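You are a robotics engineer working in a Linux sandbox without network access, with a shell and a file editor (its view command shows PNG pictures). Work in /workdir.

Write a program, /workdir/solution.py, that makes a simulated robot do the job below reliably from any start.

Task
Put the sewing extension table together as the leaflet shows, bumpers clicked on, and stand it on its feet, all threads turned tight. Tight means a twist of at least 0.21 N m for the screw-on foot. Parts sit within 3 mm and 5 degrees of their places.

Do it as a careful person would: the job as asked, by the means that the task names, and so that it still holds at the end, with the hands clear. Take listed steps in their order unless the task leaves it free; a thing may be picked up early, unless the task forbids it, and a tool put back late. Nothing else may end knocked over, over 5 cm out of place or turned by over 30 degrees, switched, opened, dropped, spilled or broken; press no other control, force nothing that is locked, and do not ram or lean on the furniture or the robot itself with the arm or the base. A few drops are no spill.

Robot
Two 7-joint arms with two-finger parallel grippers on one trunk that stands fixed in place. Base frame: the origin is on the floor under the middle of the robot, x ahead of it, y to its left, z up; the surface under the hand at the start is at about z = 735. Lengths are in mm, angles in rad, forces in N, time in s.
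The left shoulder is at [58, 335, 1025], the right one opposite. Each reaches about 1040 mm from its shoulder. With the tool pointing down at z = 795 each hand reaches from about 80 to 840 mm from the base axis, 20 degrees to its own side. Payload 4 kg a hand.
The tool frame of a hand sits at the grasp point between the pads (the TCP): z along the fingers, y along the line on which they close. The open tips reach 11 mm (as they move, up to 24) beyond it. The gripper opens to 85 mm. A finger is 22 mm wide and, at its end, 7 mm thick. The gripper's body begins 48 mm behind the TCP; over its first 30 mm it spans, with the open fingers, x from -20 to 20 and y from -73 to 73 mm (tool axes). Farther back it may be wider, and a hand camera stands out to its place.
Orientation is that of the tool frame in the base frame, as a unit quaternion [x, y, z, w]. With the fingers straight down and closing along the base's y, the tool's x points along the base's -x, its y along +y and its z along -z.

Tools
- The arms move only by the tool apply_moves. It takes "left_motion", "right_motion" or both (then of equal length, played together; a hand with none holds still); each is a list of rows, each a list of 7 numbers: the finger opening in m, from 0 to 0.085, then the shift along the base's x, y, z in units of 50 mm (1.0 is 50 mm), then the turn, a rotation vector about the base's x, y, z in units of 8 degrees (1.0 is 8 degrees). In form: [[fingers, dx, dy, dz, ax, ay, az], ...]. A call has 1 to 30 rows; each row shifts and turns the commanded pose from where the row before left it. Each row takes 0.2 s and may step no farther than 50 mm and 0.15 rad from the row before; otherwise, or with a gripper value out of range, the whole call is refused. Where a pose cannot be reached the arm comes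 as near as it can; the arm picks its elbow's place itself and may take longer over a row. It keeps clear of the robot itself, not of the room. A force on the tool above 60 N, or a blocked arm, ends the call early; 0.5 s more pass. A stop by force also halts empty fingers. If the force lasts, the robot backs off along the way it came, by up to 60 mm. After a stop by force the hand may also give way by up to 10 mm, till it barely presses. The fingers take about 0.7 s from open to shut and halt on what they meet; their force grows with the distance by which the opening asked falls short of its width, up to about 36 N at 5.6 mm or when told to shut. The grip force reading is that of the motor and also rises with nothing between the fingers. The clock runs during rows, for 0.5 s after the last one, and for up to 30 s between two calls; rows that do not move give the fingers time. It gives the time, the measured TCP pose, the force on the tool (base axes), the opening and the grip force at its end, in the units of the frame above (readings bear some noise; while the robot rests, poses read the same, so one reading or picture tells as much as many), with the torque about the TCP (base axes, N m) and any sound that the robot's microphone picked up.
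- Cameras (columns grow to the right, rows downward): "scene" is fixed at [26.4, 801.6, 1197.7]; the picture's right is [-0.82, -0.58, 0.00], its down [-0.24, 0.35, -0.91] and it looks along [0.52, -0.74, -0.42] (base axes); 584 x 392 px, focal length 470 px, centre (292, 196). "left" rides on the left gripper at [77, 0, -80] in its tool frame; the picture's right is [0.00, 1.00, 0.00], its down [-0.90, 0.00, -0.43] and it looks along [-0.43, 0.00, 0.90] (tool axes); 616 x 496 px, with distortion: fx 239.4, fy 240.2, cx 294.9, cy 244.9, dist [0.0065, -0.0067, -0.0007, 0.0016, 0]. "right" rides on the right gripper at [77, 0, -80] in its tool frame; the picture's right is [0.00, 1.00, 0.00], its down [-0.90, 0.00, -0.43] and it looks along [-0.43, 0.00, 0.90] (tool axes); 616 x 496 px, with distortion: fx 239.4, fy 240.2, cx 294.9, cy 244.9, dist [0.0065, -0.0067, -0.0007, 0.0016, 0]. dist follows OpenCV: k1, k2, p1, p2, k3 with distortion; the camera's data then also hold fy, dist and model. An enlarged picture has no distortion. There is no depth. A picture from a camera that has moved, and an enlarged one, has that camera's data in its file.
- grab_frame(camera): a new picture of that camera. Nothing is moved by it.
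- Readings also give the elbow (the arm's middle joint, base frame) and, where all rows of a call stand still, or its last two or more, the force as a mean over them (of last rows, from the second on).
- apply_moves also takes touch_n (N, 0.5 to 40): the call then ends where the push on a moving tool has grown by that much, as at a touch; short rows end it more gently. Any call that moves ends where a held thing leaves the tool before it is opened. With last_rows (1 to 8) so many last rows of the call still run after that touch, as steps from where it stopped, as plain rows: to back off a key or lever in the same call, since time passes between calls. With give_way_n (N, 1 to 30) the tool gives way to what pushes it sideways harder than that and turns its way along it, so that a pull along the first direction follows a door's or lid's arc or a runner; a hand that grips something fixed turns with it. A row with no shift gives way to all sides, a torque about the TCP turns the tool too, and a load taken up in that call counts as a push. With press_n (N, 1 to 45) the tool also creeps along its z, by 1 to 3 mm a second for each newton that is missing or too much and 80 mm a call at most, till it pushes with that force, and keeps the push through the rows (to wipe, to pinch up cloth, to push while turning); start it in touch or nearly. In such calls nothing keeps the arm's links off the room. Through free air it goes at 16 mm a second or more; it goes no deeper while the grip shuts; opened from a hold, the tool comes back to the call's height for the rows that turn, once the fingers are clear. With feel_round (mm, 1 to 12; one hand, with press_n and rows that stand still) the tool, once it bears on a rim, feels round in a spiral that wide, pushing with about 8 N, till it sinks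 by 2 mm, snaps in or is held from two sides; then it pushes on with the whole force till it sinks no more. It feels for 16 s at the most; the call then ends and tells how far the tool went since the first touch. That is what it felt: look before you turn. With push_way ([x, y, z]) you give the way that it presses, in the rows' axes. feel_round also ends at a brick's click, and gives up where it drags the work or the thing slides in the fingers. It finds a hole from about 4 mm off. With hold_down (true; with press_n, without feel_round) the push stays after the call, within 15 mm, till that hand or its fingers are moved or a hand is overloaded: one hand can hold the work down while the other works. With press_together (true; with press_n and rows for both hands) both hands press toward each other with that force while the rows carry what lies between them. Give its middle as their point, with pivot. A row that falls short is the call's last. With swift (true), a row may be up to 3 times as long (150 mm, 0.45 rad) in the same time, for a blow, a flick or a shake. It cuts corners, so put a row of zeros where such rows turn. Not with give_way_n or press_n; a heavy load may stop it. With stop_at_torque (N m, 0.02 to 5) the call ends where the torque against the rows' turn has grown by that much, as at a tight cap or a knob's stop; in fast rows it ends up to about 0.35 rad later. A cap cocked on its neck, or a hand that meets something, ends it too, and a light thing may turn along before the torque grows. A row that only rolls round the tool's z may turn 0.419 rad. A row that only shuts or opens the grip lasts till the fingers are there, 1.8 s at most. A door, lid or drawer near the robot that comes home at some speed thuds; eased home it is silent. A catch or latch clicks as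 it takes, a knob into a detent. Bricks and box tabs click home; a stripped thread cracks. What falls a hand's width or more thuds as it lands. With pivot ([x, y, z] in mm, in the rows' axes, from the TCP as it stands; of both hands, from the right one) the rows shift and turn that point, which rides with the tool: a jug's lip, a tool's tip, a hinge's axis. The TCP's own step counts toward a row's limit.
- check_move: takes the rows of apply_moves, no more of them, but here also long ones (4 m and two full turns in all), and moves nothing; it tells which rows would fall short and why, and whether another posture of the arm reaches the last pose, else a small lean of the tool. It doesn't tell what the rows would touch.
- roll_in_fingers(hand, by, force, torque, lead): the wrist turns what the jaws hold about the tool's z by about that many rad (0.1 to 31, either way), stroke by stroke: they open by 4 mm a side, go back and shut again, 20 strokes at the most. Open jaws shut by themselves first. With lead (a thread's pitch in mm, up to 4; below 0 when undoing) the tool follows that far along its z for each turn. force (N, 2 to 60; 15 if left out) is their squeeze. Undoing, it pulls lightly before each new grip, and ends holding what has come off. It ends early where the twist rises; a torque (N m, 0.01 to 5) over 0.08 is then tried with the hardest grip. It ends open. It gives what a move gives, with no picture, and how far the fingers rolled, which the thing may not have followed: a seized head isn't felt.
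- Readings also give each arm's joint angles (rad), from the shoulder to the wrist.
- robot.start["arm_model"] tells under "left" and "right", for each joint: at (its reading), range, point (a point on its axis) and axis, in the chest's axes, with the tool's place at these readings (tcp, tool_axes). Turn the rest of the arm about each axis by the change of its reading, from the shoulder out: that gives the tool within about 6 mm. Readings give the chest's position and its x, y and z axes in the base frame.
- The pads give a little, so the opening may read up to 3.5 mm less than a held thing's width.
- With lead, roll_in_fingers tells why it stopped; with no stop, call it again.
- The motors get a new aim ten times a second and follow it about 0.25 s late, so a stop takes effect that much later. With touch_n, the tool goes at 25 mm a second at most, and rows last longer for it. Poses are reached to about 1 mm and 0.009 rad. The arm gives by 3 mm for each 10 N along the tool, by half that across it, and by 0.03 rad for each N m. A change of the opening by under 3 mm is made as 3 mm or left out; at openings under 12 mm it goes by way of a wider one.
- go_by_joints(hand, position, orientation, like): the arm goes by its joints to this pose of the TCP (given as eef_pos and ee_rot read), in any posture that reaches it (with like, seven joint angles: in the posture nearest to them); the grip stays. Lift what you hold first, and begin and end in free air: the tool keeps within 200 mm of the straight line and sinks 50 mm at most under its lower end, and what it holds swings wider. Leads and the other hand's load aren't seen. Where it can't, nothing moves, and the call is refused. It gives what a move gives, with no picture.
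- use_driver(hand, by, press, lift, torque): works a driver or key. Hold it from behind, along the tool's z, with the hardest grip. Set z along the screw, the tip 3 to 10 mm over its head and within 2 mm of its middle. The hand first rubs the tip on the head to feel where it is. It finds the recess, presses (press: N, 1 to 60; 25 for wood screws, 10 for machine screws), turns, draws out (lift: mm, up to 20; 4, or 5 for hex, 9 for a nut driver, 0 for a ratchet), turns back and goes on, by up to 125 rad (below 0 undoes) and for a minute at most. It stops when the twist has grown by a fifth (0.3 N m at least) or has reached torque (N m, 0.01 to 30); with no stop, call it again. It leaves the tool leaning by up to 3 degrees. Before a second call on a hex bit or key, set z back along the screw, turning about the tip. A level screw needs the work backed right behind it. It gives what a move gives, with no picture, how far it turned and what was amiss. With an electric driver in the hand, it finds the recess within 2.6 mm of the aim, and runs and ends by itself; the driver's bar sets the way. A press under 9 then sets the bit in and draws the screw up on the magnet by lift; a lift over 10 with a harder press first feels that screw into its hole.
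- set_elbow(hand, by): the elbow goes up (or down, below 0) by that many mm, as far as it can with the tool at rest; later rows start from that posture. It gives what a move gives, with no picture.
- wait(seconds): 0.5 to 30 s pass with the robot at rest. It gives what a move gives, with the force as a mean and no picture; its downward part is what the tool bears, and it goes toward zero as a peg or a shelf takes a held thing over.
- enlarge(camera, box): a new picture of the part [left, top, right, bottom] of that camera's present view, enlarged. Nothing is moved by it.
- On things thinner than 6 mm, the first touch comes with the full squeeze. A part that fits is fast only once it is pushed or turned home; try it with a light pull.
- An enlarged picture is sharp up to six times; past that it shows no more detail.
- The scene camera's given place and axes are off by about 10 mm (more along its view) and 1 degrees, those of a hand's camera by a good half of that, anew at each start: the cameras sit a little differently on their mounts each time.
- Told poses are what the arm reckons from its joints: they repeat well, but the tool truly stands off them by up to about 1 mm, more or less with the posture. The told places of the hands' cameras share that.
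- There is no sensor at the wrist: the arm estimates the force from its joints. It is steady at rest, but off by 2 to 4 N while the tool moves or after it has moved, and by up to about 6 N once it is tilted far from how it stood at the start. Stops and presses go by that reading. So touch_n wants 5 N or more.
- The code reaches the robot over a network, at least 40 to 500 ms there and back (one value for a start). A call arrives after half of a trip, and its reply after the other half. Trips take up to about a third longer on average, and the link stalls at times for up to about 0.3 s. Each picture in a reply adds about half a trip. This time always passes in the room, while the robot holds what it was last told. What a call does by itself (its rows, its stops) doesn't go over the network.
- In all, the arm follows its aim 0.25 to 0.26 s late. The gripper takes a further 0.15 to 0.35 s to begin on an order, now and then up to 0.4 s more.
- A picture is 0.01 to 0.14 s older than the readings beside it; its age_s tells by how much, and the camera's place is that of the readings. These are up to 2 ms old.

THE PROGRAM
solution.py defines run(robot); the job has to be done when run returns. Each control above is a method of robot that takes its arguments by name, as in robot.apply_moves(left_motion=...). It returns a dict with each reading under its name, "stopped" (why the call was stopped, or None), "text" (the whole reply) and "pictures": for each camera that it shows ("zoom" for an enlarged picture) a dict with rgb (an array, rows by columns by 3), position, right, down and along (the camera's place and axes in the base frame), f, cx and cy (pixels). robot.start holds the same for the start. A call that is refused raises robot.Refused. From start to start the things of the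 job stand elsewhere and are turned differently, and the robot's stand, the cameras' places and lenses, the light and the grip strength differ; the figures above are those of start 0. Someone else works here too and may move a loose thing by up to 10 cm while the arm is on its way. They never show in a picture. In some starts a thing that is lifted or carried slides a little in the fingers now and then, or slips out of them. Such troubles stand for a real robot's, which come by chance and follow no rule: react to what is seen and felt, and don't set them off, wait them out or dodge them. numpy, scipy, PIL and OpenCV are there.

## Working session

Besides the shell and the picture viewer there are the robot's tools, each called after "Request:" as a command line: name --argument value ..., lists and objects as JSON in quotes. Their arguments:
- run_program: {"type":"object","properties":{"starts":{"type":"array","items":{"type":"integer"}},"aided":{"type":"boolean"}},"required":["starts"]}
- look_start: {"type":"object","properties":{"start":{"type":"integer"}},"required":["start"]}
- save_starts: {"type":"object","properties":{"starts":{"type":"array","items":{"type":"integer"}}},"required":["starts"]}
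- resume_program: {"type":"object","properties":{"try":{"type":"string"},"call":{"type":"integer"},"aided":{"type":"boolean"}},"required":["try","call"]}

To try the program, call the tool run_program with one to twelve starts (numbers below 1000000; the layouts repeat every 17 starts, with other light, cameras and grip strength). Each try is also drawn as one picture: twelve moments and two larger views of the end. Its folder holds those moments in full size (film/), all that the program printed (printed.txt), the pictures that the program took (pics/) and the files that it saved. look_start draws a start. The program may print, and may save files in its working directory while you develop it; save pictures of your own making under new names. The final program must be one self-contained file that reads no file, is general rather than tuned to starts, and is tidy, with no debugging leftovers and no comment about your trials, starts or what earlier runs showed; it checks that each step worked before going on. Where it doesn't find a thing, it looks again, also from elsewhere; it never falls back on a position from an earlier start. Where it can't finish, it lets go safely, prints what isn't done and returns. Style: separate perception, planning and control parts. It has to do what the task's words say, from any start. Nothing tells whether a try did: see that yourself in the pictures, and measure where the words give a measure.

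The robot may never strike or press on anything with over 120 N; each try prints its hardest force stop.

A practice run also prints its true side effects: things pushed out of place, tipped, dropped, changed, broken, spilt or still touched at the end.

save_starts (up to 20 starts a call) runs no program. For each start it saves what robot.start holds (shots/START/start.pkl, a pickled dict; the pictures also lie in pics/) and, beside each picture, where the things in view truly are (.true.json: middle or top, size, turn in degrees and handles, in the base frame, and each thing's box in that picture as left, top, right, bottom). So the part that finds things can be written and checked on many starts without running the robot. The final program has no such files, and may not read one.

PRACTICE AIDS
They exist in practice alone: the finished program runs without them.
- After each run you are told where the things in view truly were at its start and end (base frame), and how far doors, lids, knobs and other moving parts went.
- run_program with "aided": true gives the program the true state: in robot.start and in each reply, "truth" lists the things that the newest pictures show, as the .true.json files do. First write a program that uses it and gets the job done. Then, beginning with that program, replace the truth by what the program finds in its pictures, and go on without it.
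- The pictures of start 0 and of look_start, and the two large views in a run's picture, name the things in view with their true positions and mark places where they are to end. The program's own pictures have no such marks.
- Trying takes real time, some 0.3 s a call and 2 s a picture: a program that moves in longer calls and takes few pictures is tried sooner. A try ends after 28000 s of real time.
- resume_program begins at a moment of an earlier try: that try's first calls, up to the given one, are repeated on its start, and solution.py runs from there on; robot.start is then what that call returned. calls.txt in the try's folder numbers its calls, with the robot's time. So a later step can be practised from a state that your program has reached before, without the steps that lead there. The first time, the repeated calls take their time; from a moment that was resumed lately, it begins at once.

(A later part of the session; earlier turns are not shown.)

```bash
cd /workdir; ls runs | tail -20; ls runs/028_start208 runs/028_start208/views runs/028_start208/ck | head -80; tail -40 runs/028_start208/log.txt | cut -c1-220
```

```text
023_start57
023_start61
023_start62
023_start65
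023_start69
023_start80
024_start54
025_start54
026_start54
027_start204
027_start205
027_start208
027_start209
027_start211
027_start212
027_start213
027_start217
027_start219
027_start220
028_start208
runs/028_start208:
calls.txt
ck
film
film.png
log.txt
pics
printed.txt
solution.py
views

runs/028_start208/ck:
247.pkl

runs/028_start208/views:
0.pkl
1.pkl
10.pkl
11.pkl
12.pkl
13.pkl
14.pkl
15.pkl
16.pkl
17.pkl
18.pkl
19.pkl
2.pkl
20.pkl
21.pkl
22.pkl
23.pkl
24.pkl
25.pkl
26.pkl
27.pkl
3.pkl
4.pkl
5.pkl
6.pkl
7.pkl
8.pkl
9.pkl
  412  450.4 c230 v20 calibrate <[489.49  95.84 748.97] tilt [ 0.12 -0.01] m0.90 c20.7 n1974 d0.14> [-0.8   0.06 -9.71] [ 0.32 -0.58  0.24]
  447  493.6 c247 v28 calibrate <[490.04  93.57 749.16] tilt [0.03 0.01] m0.91 c24.4 n1944 d0.17> [-1.28 -6.39  7.79] [ 0.53 -0.01  0.1 ]
  447  493.6 c247 v28 board <[489.53  93.65 743.56] tilt [0. 0.] m0.88 c4.2 n923 d0.16>
  449  493.6 c247 v28 find_leaflet P[851.23 172.24 783.68] z[0.45 0.02 0.89] yaw 2.89 [103.  235.5 203.5]
  456  493.6 c247 v28 list_loose_parts leg[ 502. -186.  767.] leg[544. 464. 767.] leg[492. 446. 767.] leg[346. -24. 767.] brace[724.  89. 736.] foot[434. 541. 744.] foot[ 337. -168.  753.] foot[377. 432. 753.] foot[ 375.
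  456  493.6 c247 v28 CHECKPOINT xx.o........
  456  493.6 c247 v28 END
```

```bash
cd /workdir; cat dev/src/24_searching.py; cat dev/runs.py
```

```text
# ======================================================================================
# Perception: searching the bench
# ======================================================================================

class Plan:
    """A level grid over the bench, on to which pictures are laid."""

    def __init__(self, centre, half, step):
        xs, ys = (np.arange(-h, h + step / 2, step) for h in half)
        self.points = centre.put(np.stack(np.meshgrid(xs, ys, [0.0], indexing="ij"), axis=-1)[:, :, 0])
        self.centre, self.step = centre, step

    def blend(self, views, tint, rise, respond):
        """The mean response of the views at a height above the grid, and how many see each point."""
        total, count = 0.0, 0.0
        for view in views:
            pixels = view.project(self.points + rise * Z)
            free = cv2.erode(view.sample("free", pixels), np.ones((5, 5)))[..., None]
            total = total + free * np.atleast_3d(respond(view.sample(tint, pixels)))
            count = count + free
        return total / (count + 0.5), count[..., 0]


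def search_outline(shape, views, height, yaws):
    """The level pose at a height where a shape's outline best matches the pictures."""
    plan, kernel_half = Plan(Pose((480, 50, height)), (440, 720), 4.0), int(length(shape.points).max() / 4) + 2

    def rise(image):
        slopes = np.stack(np.gradient(cv2.GaussianBlur(image, (0, 0), 1.2)), axis=-1)
        return slopes / (length(slopes)[..., None] + 0.02)

    slopes = plan.blend(views, shape.tint, 0, rise)[0].astype(np.float32)
    best = (-np.inf, None)
    for yaw in yaws:
        matrix = turn(yaw * Z)
        cells = tuple(np.round(shape.points @ matrix.T / plan.step).astype(int)[:, :2].T + kernel_half)
        score = 0
        for axis in range(2):
            kernel = np.zeros((2 * kernel_half + 1,) * 2, np.float32)
            kernel[cells] = -(shape.outward @ matrix.T)[:, axis]
            score = score + cv2.filter2D(slopes[..., axis], -1, kernel, borderType=cv2.BORDER_CONSTANT)
        if score.max() > best[0]:
            best = (score.max(), Pose(plan.points[np.unravel_index(score.argmax(), score.shape)], matrix))
    return best[1]


def find_board(views):
    guess = search_outline(BOARD_SHAPE, views, BENCH_HEIGHT + BOARD_THICKNESS, np.arange(-30, 31, 1.5) * DEG)
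    return fit_shape(BOARD_SHAPE, guess, views, (14, 10, 7, 5), ON_A_FLOOR)


def find_top(views, height):
    guess = search_outline(TOP_SHAPE, views, height, np.arange(0, 360, 3) * DEG)
    return fit_shape(TOP_SHAPE, guess, views, (14, 10, 7, 5), ON_A_FLOOR)


def leaflet_pose(board, setback, yaw):
    return board @ Pose((setback, 0, -BOARD_THICKNESS), turn(yaw * Z) @ turn(LEAFLET_LEAN * Y))


def leaflet_room(pose, left=-900, right=900):
    """The room that a leaflet takes up between two ends, with some to spare."""
    return Box.spanning((-6, 200), (left - 15, right + 15), (-100, LEAFLET_HEIGHT + 10)).moved(pose)


def find_leaflet(board, views):
    """The room taken up by the leaning plane on which the views agree about a print; None if there is none."""
    step = 7.0
    ys, span = np.arange(-480, 481, step), int(LEAFLET_WIDTH / step)
    grid = np.stack(np.meshgrid([0.0], ys, np.arange(50, LEAFLET_HEIGHT, step), indexing="ij"), axis=-1)[0]

    def agreement(setback, yaw):
        """For each place along the plane, how well the views agree over a leaflet's width."""
        points, total, squares, count = leaflet_pose(board, setback, yaw).put(grid), 0.0, 0.0, 0.0
        for view in views:
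            pixels = view.project(points)
            free, image = cv2.erode(view.sample("free", pixels), np.ones((3, 3))), view.sample("dark", pixels)
            detail = free * np.tanh(8 * (cv2.GaussianBlur(image, (0, 0), 0.7) - cv2.GaussianBlur(image, (0, 0), 2)))
            total, squares, count = total + detail, squares + detail ** 2, count + free
        columns = ((total ** 2 - squares - 0.04 * count * (count - 1)) / (count ** 2 + 1)).mean(axis=1)
        return ndimage.uniform_filter1d(columns, span, mode="constant")

    views = sorted(views, key=lambda view: -view.sees(leaflet_pose(board, 260, 0).put(grid[20:-20])).sum())[:10]
    best = 270.0, 0.0
    for setbacks, yaws in ((spread(-80, 80, 7), spread(-21, 21, 3)), (spread(-6, 6, 2), spread(-2, 2, 1))):
        guesses = itertools.product(best[0] + setbacks, best[1] + yaws * DEG)
        best = max(guesses, key=lambda guess: agreement(*guess).max())
    printed = agreement(*best)
    if printed.max() < 0.02:
        return None
    middles = ys[printed > 0.98 * printed.max()]
    return leaflet_room(leaflet_pose(board, *best), middles[0] - LEAFLET_WIDTH / 2, middles[-1] + LEAFLET_WIDTH / 2)


def calibrate(camera, top, views):
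    """Finds how a camera sits on its mount, and its colour cast, from views of the top."""
    fit = fit_shape(TOP_SHAPE, top, views, (12, 8, 5, 3, 2, 1, 1), (FREE, FREE, 3, 0.002, 0.002, 1), camera=camera)
    face, colours = fit.pose.put([(x, y, 0) for x in range(-100, 21, 20) for y in range(-60, 61, 20)]), []
    for view in views:
        columns, rows = view.project(face)[view.sees(face)].round().astype(int).T
        colours += [colour / colour.mean() for colour in view.rgb[rows, columns] if 60 < colour.max() < 245]
    if colours:
        camera.white = np.median(colours, axis=0).astype(np.float32)
    return fit


def find_spots(plan, views, tint, radius, longest, rises, most):
    """The points, strongest first, where the views agree on a spot of a tint and size."""
    width, span = (2 * int(size / plan.step) + 1 for size in (radius, longest))
    disc = cv2.getStructuringElement(cv2.MORPH_ELLIPSE, (width, width)).astype(np.float32)

    def stand_out(image):
        excess = np.minimum(*(cv2.morphologyEx(image, cv2.MORPH_TOPHAT, np.ones(line, np.uint8))
                              for line in ((span, 3), (3, span))))
        return cv2.filter2D(np.tanh(excess / (5 * LEAST_CONTRAST[tint])), -1, disc / disc.sum())

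    volume = np.array([plan.blend(views, tint, rise, stand_out)[0][..., 0] for rise in rises])
    strength, layer = volume.max(axis=0), volume.argmax(axis=0)
    strength = cv2.GaussianBlur(strength, (0, 0), 0.25 * radius / plan.step)
    peaks = (strength > 0.1) & (strength == ndimage.maximum_filter(strength, width + 2))
    points = plan.points[peaks] + np.array(rises)[layer[peaks], None] * Z
    return points[np.argsort(-strength[peaks])[:most]]


def resting_poses(scene, kind, point):
    """The ways in which a round part may rest near a point, each with its freedom."""
    ups = (Z,) if len(kind.solids) == 1 else (Z, -Z)
    floors = {round(scene.floor_at(point + shift), 1) for shift in 12 * circle(8)}
    for floor in floors:
        for up in ups:
            yield Pose(point, axes(up, X)).at_height(floor + kind.height / 2), (FREE, FREE, 0.5, 0.02, 0.02, FIXED)
        for way in circle(8)[:4 * len(ups)]:
            yield Pose(point, axes(way, Z)).at_height(floor + kind.width / 2), (0.5, FREE, FREE, 1, 0.006, FIXED)
    if len(floors) > 1:
        downhill = unit(-sum(way * scene.floor_at(point + 15 * way) for way in circle(16)))
        for up in ups:
            tipped = Pose(point, axes(up, downhill)).turned(30 * DEG * np.cross(Z, downhill))
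            yield tipped.at_height(np.mean(list(floors)) + 0.6 * kind.height), (FREE, FREE, 3, 0.1, 0.15, FIXED)


def merit(fit):
    return fit.match * fit.contrast ** 0.25 if fit.count > 15 else 0.0


def recognise(scene, kind, point, views, reaches):
    """The best fit of a round part near a point."""
    views = sorted((view for view in views if view.sees(point[None])[0]), key=lambda view: view.grain(point))[:5]
    return max((fit_shape(SHAPES[kind], guess, views, reaches, freedom)
                for guess, freedom in resting_poses(scene, kind, point)), key=merit)


def find_round_parts(scene, plan, views, kind, wanted):
    rises = np.array([-BOARD_THICKNESS, 0]) + min(kind.width, kind.height) / 2
    spots = find_spots(plan, views, kind.tint, kind.width / 2, max(kind.width, kind.height), rises, 30)
    spots = [spot for spot in spots if gap(scene.things(), spot[None]) > 4]
    return [recognise(scene, kind, spot, views, (14, 9, 5, 3, 2)) for spot in spots[:2 * wanted + 4]]


def find_braces(plan, views):
    """Fits a brace to each pair of dark spots that lie as far apart as its holes."""
    spots, fits = find_spots(plan, views, "dark", BRACE_HOLE_RADIUS, 10, (-1, 3, 8, 13), 100), []
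    for a, b in itertools.combinations(spots, 2):
        if abs(length(b - a) - np.ptp(BRACE_HOLES)) < 4:
            guess = Pose((a + b) / 2, axes(np.cross(b - a, np.cross(Z, b - a)), b - a)).shifted(-BRACE.height / 2 * Z)
            near = [view for view in views if view.sees(guess.p[None])[0]]
            if fit_shape(SHAPES[BRACE], guess, near, (3,), (3, 3, 2, 0.01, 0.02, 0.02)).match > 0.25:
                fits.append(fit_shape(SHAPES[BRACE], guess, views, (4, 3, 2, 2), (5, 5, 5, 0.3, 0.1, 0.1)))
    return fits
"""loading views and checkpoints of a try"""
import sys,os; sys.path.insert(0,'/workdir/dev')
from data import *
def rview(t,n,cams=None):
    o=pickle.load(open(f'/workdir/runs/{t}/views/{n}.pkl','rb'))
    if cams is not None and o['side'] in cams: c=cams[o['side']]
    else:
        c=Camera.__new__(Camera); c.mount=Pose(*o['cam'][0]); c.error=Pose(*o['cam'][1]); c.white=o['cam'][2]
        if cams is not None: cams[o['side']]=c
    v=mkview(o,c); v.side=o['side']; v.by=o['by']; v.load=o['load']; return v
def nviews(t): return len(glob.glob(f'/workdir/runs/{t}/views/*.pkl'))
class _L: readings=None
class U(pickle.Unpickler):
    def persistent_load(s,i):
        if i=='L': return _L
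        return getattr(S,i[1:]) if i[0]=='C' else {k.name:k for k in KINDS}[i[1:]]
def cks(t): return sorted(int(os.path.basename(f)[:-4]) for f in glob.glob(f'/workdir/runs/{t}/ck/*.pkl'))
def ck(t,call):
    n=max(c for c in cks(t) if c<=call); r=U(open(f'/workdir/runs/{t}/ck/{n}.pkl','rb')).load()
    if len(r)>2: _L.readings=r[2]
    return r[:2]
def show(t,ns,out,cols=3,scale=1.0):
    vs=[rview(t,n) for n in ns]; montage([bgr(v) for v in vs],cols,f'/workdir/view/{out}.png',[f'{n} {v.side} {v.by}' for n,v in zip(ns,vs)],scale)
if __name__=='__main__':
    show(sys.argv[1],[int(x) for x in sys.argv[4:]],'v',int(sys.argv[2]),float(sys.argv[3]))
```

```bash
cd /workdir; cat runs/028_start208/log.txt | cut -c1-420; python3 dev/runs.py 028_start208 4 0.6 $(seq 0 27 | tr '\n' ' ')
```

```text
  412  450.4 c230 v20 calibrate <[489.49  95.84 748.97] tilt [ 0.12 -0.01] m0.90 c20.7 n1974 d0.14> [-0.8   0.06 -9.71] [ 0.32 -0.58  0.24]
  447  493.6 c247 v28 calibrate <[490.04  93.57 749.16] tilt [0.03 0.01] m0.91 c24.4 n1944 d0.17> [-1.28 -6.39  7.79] [ 0.53 -0.01  0.1 ]
  447  493.6 c247 v28 board <[489.53  93.65 743.56] tilt [0. 0.] m0.88 c4.2 n923 d0.16>
  449  493.6 c247 v28 find_leaflet P[851.23 172.24 783.68] z[0.45 0.02 0.89] yaw 2.89 [103.  235.5 203.5]
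  456  493.6 c247 v28 list_loose_parts leg[ 502. -186.  767.] leg[544. 464. 767.] leg[492. 446. 767.] leg[346. -24. 767.] brace[724.  89. 736.] foot[434. 541. 744.] foot[ 337. -168.  753.] foot[377. 432. 753.] foot[ 375. -255.  753.]
  456  493.6 c247 v28 CHECKPOINT xx.o........
  456  493.6 c247 v28 END
```

```bash
cd /workdir; cat dev/src/26_locating.py; cat dev/src/22_fitting.py
```

```text
# ======================================================================================
# Perception: locating the top and the parts
# ======================================================================================

SOME_MERIT, GOOD_MERIT = 0.5, 0.8
HOLE_MARK = 0.18
SEAT_TOLERANCE = 2.8


def locate_top(scene, guess, views, screens=(), leeway=5.0):
    """The top's pose, found from a guess that is about `leeway` off; None if the views do not show it there."""
    attitude, tilt = Pose(R=guess.R), 0.01 if is_on_its_feet(guess) else FIXED
    reaches = [reach for reach in (24, 16, 9, 6, 3, 2, 1, 1) if reach < 3 + 2 * leeway]
    fit = fit_shape(Assembly(scene, attitude), Pose(guess.p), views, reaches,
                    (leeway, leeway, 0.6, tilt, tilt, leeway / 200), screens)
    note("top", fit, (fit.pose.p - guess.p), turn_of(fit.pose.R)[2] / DEG)
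    return fit.pose @ attitude if fit.match > 0.6 and fit.count > 25 and fit.doubt < 0.8 else None


def search_top(scene, views, screens=()):
    """The top's pose, wherever it lies on its face or, once put together, stands; None if it is not found."""
    top = locate_top(scene, scene.top, views, screens, leeway=20)
    top = top or locate_top(scene, find_top(views, scene.board.p[2] + PLATE).pose, views, screens)
    if top is None and scene.is_assembled():
        standing = upside_down(find_top(views, scene.board.p[2] + TABLE_HEIGHT).pose.shifted(-PLATE * Z))
        return locate_top(scene, standing, views, screens)
    return top


def list_loose_parts(scene, views):
    """Notes in the scene the parts that are not accounted for, as far as the views show them."""
    plan = Plan(scene.board, WORK_AREA, 2.0)
    for kind in (BUMPER, LEG, BRACE, FOOT):
        wanted = scene.missing(kind)
        if wanted == 0:
            continue
        fits = find_braces(plan, views) if kind is BRACE else find_round_parts(scene, plan, views, kind, wanted)
        for fit in sorted(fits, key=merit, reverse=True):
            ruled_out = any(length(fit.pose.p - point) < 12 for point in scene.blanks)
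            if (scene.missing(kind) and merit(fit) > (GOOD_MERIT if ruled_out else SOME_MERIT)
                    and gap(scene.things(), fit.pose.p[None]) > 3):
                # From afar, squat parts look much alike however they lie: a closer look will tell.
                scene.loose.append(Part(kind, fit.pose if kind.reversible else Pose(fit.pose.p)))


def closed_end(kind, pose, views, screens):
    """The direction of a part's end without a hole, as far as an end shows; otherwise None."""
    sightings = []
    for end, view in itertools.product((-1, 1), views):
        face = pose.shifted(end * pose.z * kind.height / 2)
        rings = face.put(np.array([1.5, 0.36 * kind.width])[:, None, None] * circle(12))
        squareness = end * face.z @ unit(view.pose.p - face.p)
        covered = hidden(screens, view.pose.p, rings, 0.5)
        if squareness > 0.25 and view.sees(rings).all() and not covered.any():
            middle, rim = np.median(view.read("dark", rings), axis=1)
            sightings.append((squareness, end, abs(middle - rim)))
    if not sightings:
        return None
    _, end, mark = max(sightings)
    note("ends", np.array(sightings).ravel())
    return pose.z * (-end if mark > HOLE_MARK else end)


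def upside_down(pose):
    return pose.turned(np.pi * pose.x)


def examine_round_part(scene, part, views):
    shape, screens = SHAPES[part.kind], scene.things(but=part)

    def best_of(guesses, reaches):
        fits = [(fit_shape(shape, guess, views, reaches, freedom, screens), freedom) for guess, freedom in guesses]
        return max(fits, key=lambda entry: merit(entry[0]))

    fit, _ = best_of([(part.pose, PROPPED), *resting_poses(scene, part.kind, part.pose.p)],
                     (14, 9, 5, 3, 2))
    way = None if part.kind.reversible else closed_end(part.kind, fit.pose, views, screens + scene.surfaces())
    way = fit.pose.z * np.sign(fit.pose.z @ part.pose.z + 1e-9) if way is None else way
    guesses = [(guess if guess.z @ way > 0 else upside_down(guess), freedom)
               for guess, freedom in resting_poses(scene, part.kind, fit.pose.p)]
    fit, freedom = best_of(guesses, (6, 4, 3, 2))
    if merit(fit) < GOOD_MERIT:
        free = fit_shape(shape, fit.pose, views, (6, 4, 3, 2), PROPPED, screens)
        if merit(free) > 1.5 * merit(fit):
            fit, freedom = free, PROPPED
    return fit_shape(shape, fit.pose, views, (2, 1.5), freedom, screens)


def examine_brace(scene, part, views):
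    shape, screens = SHAPES[BRACE], scene.things(but=part)
    fit = fit_shape(shape, part.pose, views, (5, 4, 3, 2, 1.5), (FREE, FREE, 5, 0.3, 0.1, 0.1), screens)
    if abs(fit.pose.x[2]) > 1 * DEG or abs(fit.pose.y[2]) > 6 * DEG:
        return fit
    flat = Pose(fit.pose.p, axes(Z, fit.pose.x))
    return fit_shape(shape, flat, views, (2, 1.5, 1), (FREE, FREE, 2, FIXED, FIXED, 0.1), screens)


def examine(scene, part, views):
    """A loose part's pose as close views show it; None if it is not there."""
    fit = (examine_brace if part.kind is BRACE else examine_round_part)(scene, part, views)
    if merit(fit) < SOME_MERIT or fit.doubt > 2.5:
        return None
    return upside_down(fit.pose) if part.kind.reversible and fit.pose.z[2] < 0 else fit.pose


def locate_load(kind, pose, view, freedom):
    """Fits the held part in one view. The fit's pose is in the tool frame."""
    fit = fit_shape(SHAPES[kind], view.tool @ pose, [view], (4, 3, 2, 1, 1), freedom)
    fit.pose = view.tool.inverse() @ fit.pose
    return fit


def apparent_shift(kind, camera, before, after):
    """How far a held part has moved between two poses, across the line of sight of the hand's camera."""
    eye, start, end = camera.pose(Pose()).p, before.put(kind.skin), after.put(kind.skin)
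    ahead = start[:, 0] > -20
    return length(np.cross(end - start, unit(start - eye))[ahead]).max()


def offset_from_seat(scene, seat, views):
    """How far a part lies from its seat, in the top's frame; None if it does not show there."""
    pose = scene.top @ seat.pose
    screens = placed([solid for other in scene.seats if other.filled and other is not seat
                      for solid in placed(other.kind.solids, other.pose)], scene.top)
    fit = fit_shape(SHAPES[seat.kind], pose, views, (8, 5, 3, 2, 1), (0.4, 0.4, 10, 0.005, 0.005, 0.005), screens)
    note("seat", seat.kind.name, fit, pose.take(fit.pose.p))
    return pose.take(fit.pose.p) if merit(fit) > SOME_MERIT else None


def is_seated(scene, seat, views):
    """Whether a part shows on its seat. One that is still to be driven home may stand higher."""
    offset = offset_from_seat(scene, seat, views)
    highest = SEAT_TOLERANCE + (0 if seat.home else seat.kind.drive)
    return offset is not None and length(level(offset)) < SEAT_TOLERANCE and -4 < offset[2] < highest
# ======================================================================================
# Perception: fitting shapes to the edges in pictures
# ======================================================================================

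FREE, FIXED = 1e3, 1e-6
PROPPED = (5, 5, 5, 0.3, 0.3, FIXED)
ON_A_FLOOR = (FREE, FREE, FIXED, FIXED, FIXED, 1)
LEAST_CONTRAST = {"light": 0.04, "dark": 0.08, "red": 0.1, "teal": 0.07}


def straight_edges(corners, step, trim):
    """Points and outward normals round an anticlockwise polygon, its corners left out."""
    corners = np.column_stack([corners, np.zeros(len(corners))])
    points, outward = [], []
    for a, b in zip(corners, np.roll(corners, -1, axis=0)):
        run = spread(trim, length(b - a) - trim, step)
        points += list(a + run[:, None] * unit(b - a))
        outward += [np.cross(unit(b - a), Z)] * len(run)
    return np.array(points), np.array(outward)


def rectangle(x, y):
    return [(-x, -y), (x, -y), (x, y), (-x, y)]


@dataclass
class Slab:
    """A flat shape, known by the outline of the face that is turned to the camera."""

    points: np.ndarray
    outward: np.ndarray
    faces: tuple
    tint: str
    signed: bool        # whether it always has more of its tint than what lies round it
    with_walls: bool    # whether edges count that have their wall in view

    def edges(self, eye):
        """Points on the edges that show from the eye, their directions and outward normals."""
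        return self.on_face(eye, self.with_walls | (np.sum((eye - self.points) * self.outward, axis=1) < 0))

    def on_face(self, eye, keep):
        face = max(self.faces) if eye[2] > np.mean(self.faces) else min(self.faces)
        return self.points[keep] + face * Z, np.cross(Z, self.outward[keep]), self.outward[keep]


class NearEdges(Slab):
    """The edges of a flat shape's face that have their wall in view, but only just."""

    def edges(self, eye):
        wall = np.ptp(self.faces) * np.sum(unit(eye - self.points) * self.outward, axis=1)
        return self.on_face(eye, (0 < wall) & (wall < 2.5))


@dataclass
class Turned:
    """A round shape made of cylinders on one axis, known by its silhouette."""

    solids: list
    tint: str
    signed: bool = True

    def edges(self, eye):
        found, ring = [], circle(40)
        for solid in self.solids:
            radius, _, half = solid.half
            pieces = []
            for end in (-1, 1):
                rim = solid.pose.p + radius * ring + end * half * Z
                wall_shows = np.sum((eye - rim) * ring, axis=1) > 0
                keep = wall_shows != (end * (eye - rim)[:, 2] > 0)
                pieces.append(np.stack([rim, np.cross(Z, ring), ring + end * Z], axis=1)[keep])
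            if length(level(eye)) > radius:
                aside = np.arccos(radius / length(level(eye)))
                count = int(2 * half * length(level(unit(eye))) / 2)
                heights = (np.arange(count) + 0.5) * 2 * half / max(count, 1) - half
                for normal in heading(np.arctan2(eye[1], eye[0]) + np.array([-aside, aside])):
                    side = solid.pose.p + radius * normal + heights[:, None] * Z
                    pieces.append(np.stack(np.broadcast_arrays(side, Z, normal), axis=1))
            pieces = np.vstack(pieces)
            others = [other for other in self.solids if other is not solid]
            found.append(pieces[~hidden(others, eye, eye + 2 * (pieces[:, 0] - eye), 0)])
        return np.vstack(found).transpose(1, 0, 2)


def brace_shape():
    points, outward = straight_edges(rectangle(140, 11), 4, 3)
    holes = [x * X + BRACE_HOLE_RADIUS * circle(16) for x in BRACE_HOLES]
    return Slab(np.vstack([points] + holes), np.vstack([outward] + [-circle(16)] * 2), (-4, 4), "light", False, True)


TOP_OUTLINE = [(-150, -110), (150, -110), (150, -45), (50, -45), (50, 45), (150, 45), (150, 110), (-150, 110)]
TOP_SHAPE = Slab(*straight_edges(TOP_OUTLINE, 4, 16), (-PLATE, 0), "light", True, False)
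BOARD_SHAPE = Slab(*straight_edges(rectangle(*BOARD_HALF), 10, 8), (-BOARD_THICKNESS, 0), "dark", True, False)
SHAPES = {kind: brace_shape() if kind is BRACE else Turned(kind.solids, kind.tint) for kind in KINDS}


@dataclass
class Sightings:
    """Edges that were found in one view: each is a plane through the camera's centre."""

    view: View
    points: np.ndarray      # on the shape, in its frame
    planes: np.ndarray      # normals, in the camera's frame
    contrast: np.ndarray    # in units of the least that counts
    grain: np.ndarray
    sought: int
    swells: bool            # whether blur may have made the whole outline a pixel wider or narrower
    play: float = 0.0       # how far the edges may truly lie from where the shape has them

    def misses(self, pose):
        misses = np.sum(self.view.pose.take(pose.put(self.points)) * self.planes, axis=1)
        if self.swells and len(misses):
            misses -= np.clip(np.mean(np.percentile(misses, (25, 50, 75))), -self.grain, self.grain)
        return misses


def sight_edges(shape, pose, view, reach, screens):
    """Looks for the shape's edges within `reach` of where its pose puts them."""
    eye = view.pose.p
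    local, along, outward = shape.edges(pose.take(eye))
    points = pose.put(local)
    if len(points) == 0:
        return None
    shows = view.sees(points)
    shows[shows] = ~hidden(screens, eye, points[shows] + 2 * unit(eye - points[shows]), 1.0)
    if shows.sum() < 5:
        return None
    local, points, along, outward = local[shows], points[shows], along[shows] @ pose.R.T, outward[shows] @ pose.R.T
    pixels, grain = view.project(points), view.grain(points)
    tangent = unit(view.project(points + 0.1 * along) - pixels)
    normal = tangent[:, ::-1] * (1, -1)
    normal *= np.sign(np.sum((view.project(points + 0.1 * outward) - pixels) * normal, axis=1))[:, None]

    step, counts = np.maximum(reach / grain / 8, 0.6), np.arange(-13, 14)
    width = np.clip(1 / grain, 1, 4)[:, None, None] * np.array([-1, -0.5, 0, 0.5, 1])
    grid = (pixels[:, None, None] + normal[:, None, None] * (step[:, None] * counts)[..., None, None]
            + tangent[:, None, None] * width[..., None])
    profile = view.sample(shape.tint, grid).mean(axis=-1)
    slope = -5 * ndimage.gaussian_filter1d(profile, 1.4, axis=1, order=1)[:, 2:-2]
    slope = slope if shape.signed else abs(slope)
    before, here, after, counts = slope[:, :-2], slope[:, 1:-1], slope[:, 2:], counts[3:-3]
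    nearness = np.exp(-(counts * step[:, None] / np.maximum(reach / grain, 2)[:, None]) ** 2)
    merit = np.sqrt(np.maximum(here, 0)) * nearness * (here >= before) * (here > after)
    best = np.arange(len(merit)), merit.argmax(axis=1)
    before, here, after = before[best], here[best], after[best]
    offset = counts[best[1]] + 0.5 * (before - after) / np.minimum(before - 2 * here + after, -1e-9)
    good = (merit[best] > 0) & (here > LEAST_CONTRAST[shape.tint])
    found = (pixels + normal * (offset * step)[:, None])[good]
    planes = unit(np.cross(view.lens.rays(found), view.lens.rays(found + normal[good, ::-1] * (1, -1))))
    contrast = here[good] / LEAST_CONTRAST[shape.tint]
    return Sightings(view, local[good], planes, contrast, grain[good], len(points), isinstance(shape, Turned))


class Assembly:
    """The top in a given attitude, known by its outline and by the legs and bumpers that are on it."""

    PLAY = {LEG: 0.7, BUMPER: 0.3}

    def __init__(self, scene, attitude):
        parts = scene.fitted()
        upper = placed(scene.upper_solids(), attitude)
        self.pieces = [(TOP_SHAPE, attitude, upper, 0.0), (NearEdges(**vars(TOP_SHAPE)), attitude, upper, 0.3)]
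        for part in parts:
            if part.kind in self.PLAY:
                others = TOP_SOLIDS + [solid for other in parts if other is not part for solid in other.solids()]
                self.pieces.append((SHAPES[part.kind], attitude @ part.pose, placed(others, attitude),
                                    self.PLAY[part.kind]))

    def sight(self, pose, view, reach, screens):
        for shape, place, others, play in self.pieces:
            found = sight_edges(shape, pose @ place, view, reach, list(screens) + placed(others, pose))
            if found:
                found.points, found.play = place.put(found.points), play
                yield found


def sight(shape, pose, views, reach, screens):
    if isinstance(shape, Assembly):
        return [found for view in views for found in shape.sight(pose, view, reach, screens)]
    return [found for found in (sight_edges(shape, pose, view, reach, screens) for view in views) if found]


@dataclass
class Fit:
    pose: Pose
    match: float = 0.0      # the share of the edges in view that were found where the pose puts them
    contrast: float = 0.0   # their mean contrast, in units of the least that counts
    count: int = 0
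    doubt: float = FREE     # how loosely the edges pin down the shape's middle


def fit_shape(shape, guess, views, reaches, freedom, screens=(), camera=None):
    """Moves a shape from a guess until its edges lie on those in the pictures.

    `freedom` is how far it may shift and turn along its own axes. A camera that is given has its
    mounting error fitted too.
    """
    stiffness = np.diag(np.r_[freedom, [8, 8, 8, 0.03, 0.03, 0.03] if camera else []] ** -2.0)
    change = np.r_[np.zeros(6), np.r_[camera.error.p, turn_of(camera.error.R)] if camera else []]
    pose = guess
    for reach in reaches:
        sightings = sight(shape, pose, views, reach, screens)
        if not sightings:
            return Fit(pose)
        for _ in range(3):
            normal, pull = stiffness.copy(), -stiffness @ change
            for s in sightings:
                eye, points, misses = s.view.pose, pose.put(s.points), s.misses(pose)
                planes = s.planes @ eye.R.T
                slopes = [planes @ guess.R, np.cross(points - pose.p, planes) @ guess.R]
                if camera:
                    slopes += [-s.planes, -np.cross(eye.take(points), s.planes)]
                slopes = np.hstack(slopes)
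                weights = 0.1 / (np.maximum(reach / 5, 0.08 + 0.25 * s.grain + s.play) ** 2 + misses ** 2)
                normal += slopes.T @ (slopes * weights[:, None])
                pull -= slopes.T @ (weights * misses)
            change += np.linalg.solve(normal, pull)
            pose = guess @ Pose(change[:3], turn(change[3:6]))
            if camera:
                camera.error = Pose(change[6:9], turn(change[9:]))
    near = [abs(s.misses(pose)) < 0.45 + 0.5 * s.grain + s.play for s in sightings]
    count, sought = sum(n.sum() for n in near), sum(s.sought for s in sightings)
    contrast = sum(np.sqrt(s.contrast[n]).sum() for s, n in zip(sightings, near))
    doubt = np.sqrt(np.linalg.eigvalsh(np.linalg.inv(normal)[:3, :3]).max())
    return Fit(pose, count / sought, (contrast / sought) ** 2, int(count), doubt)
```

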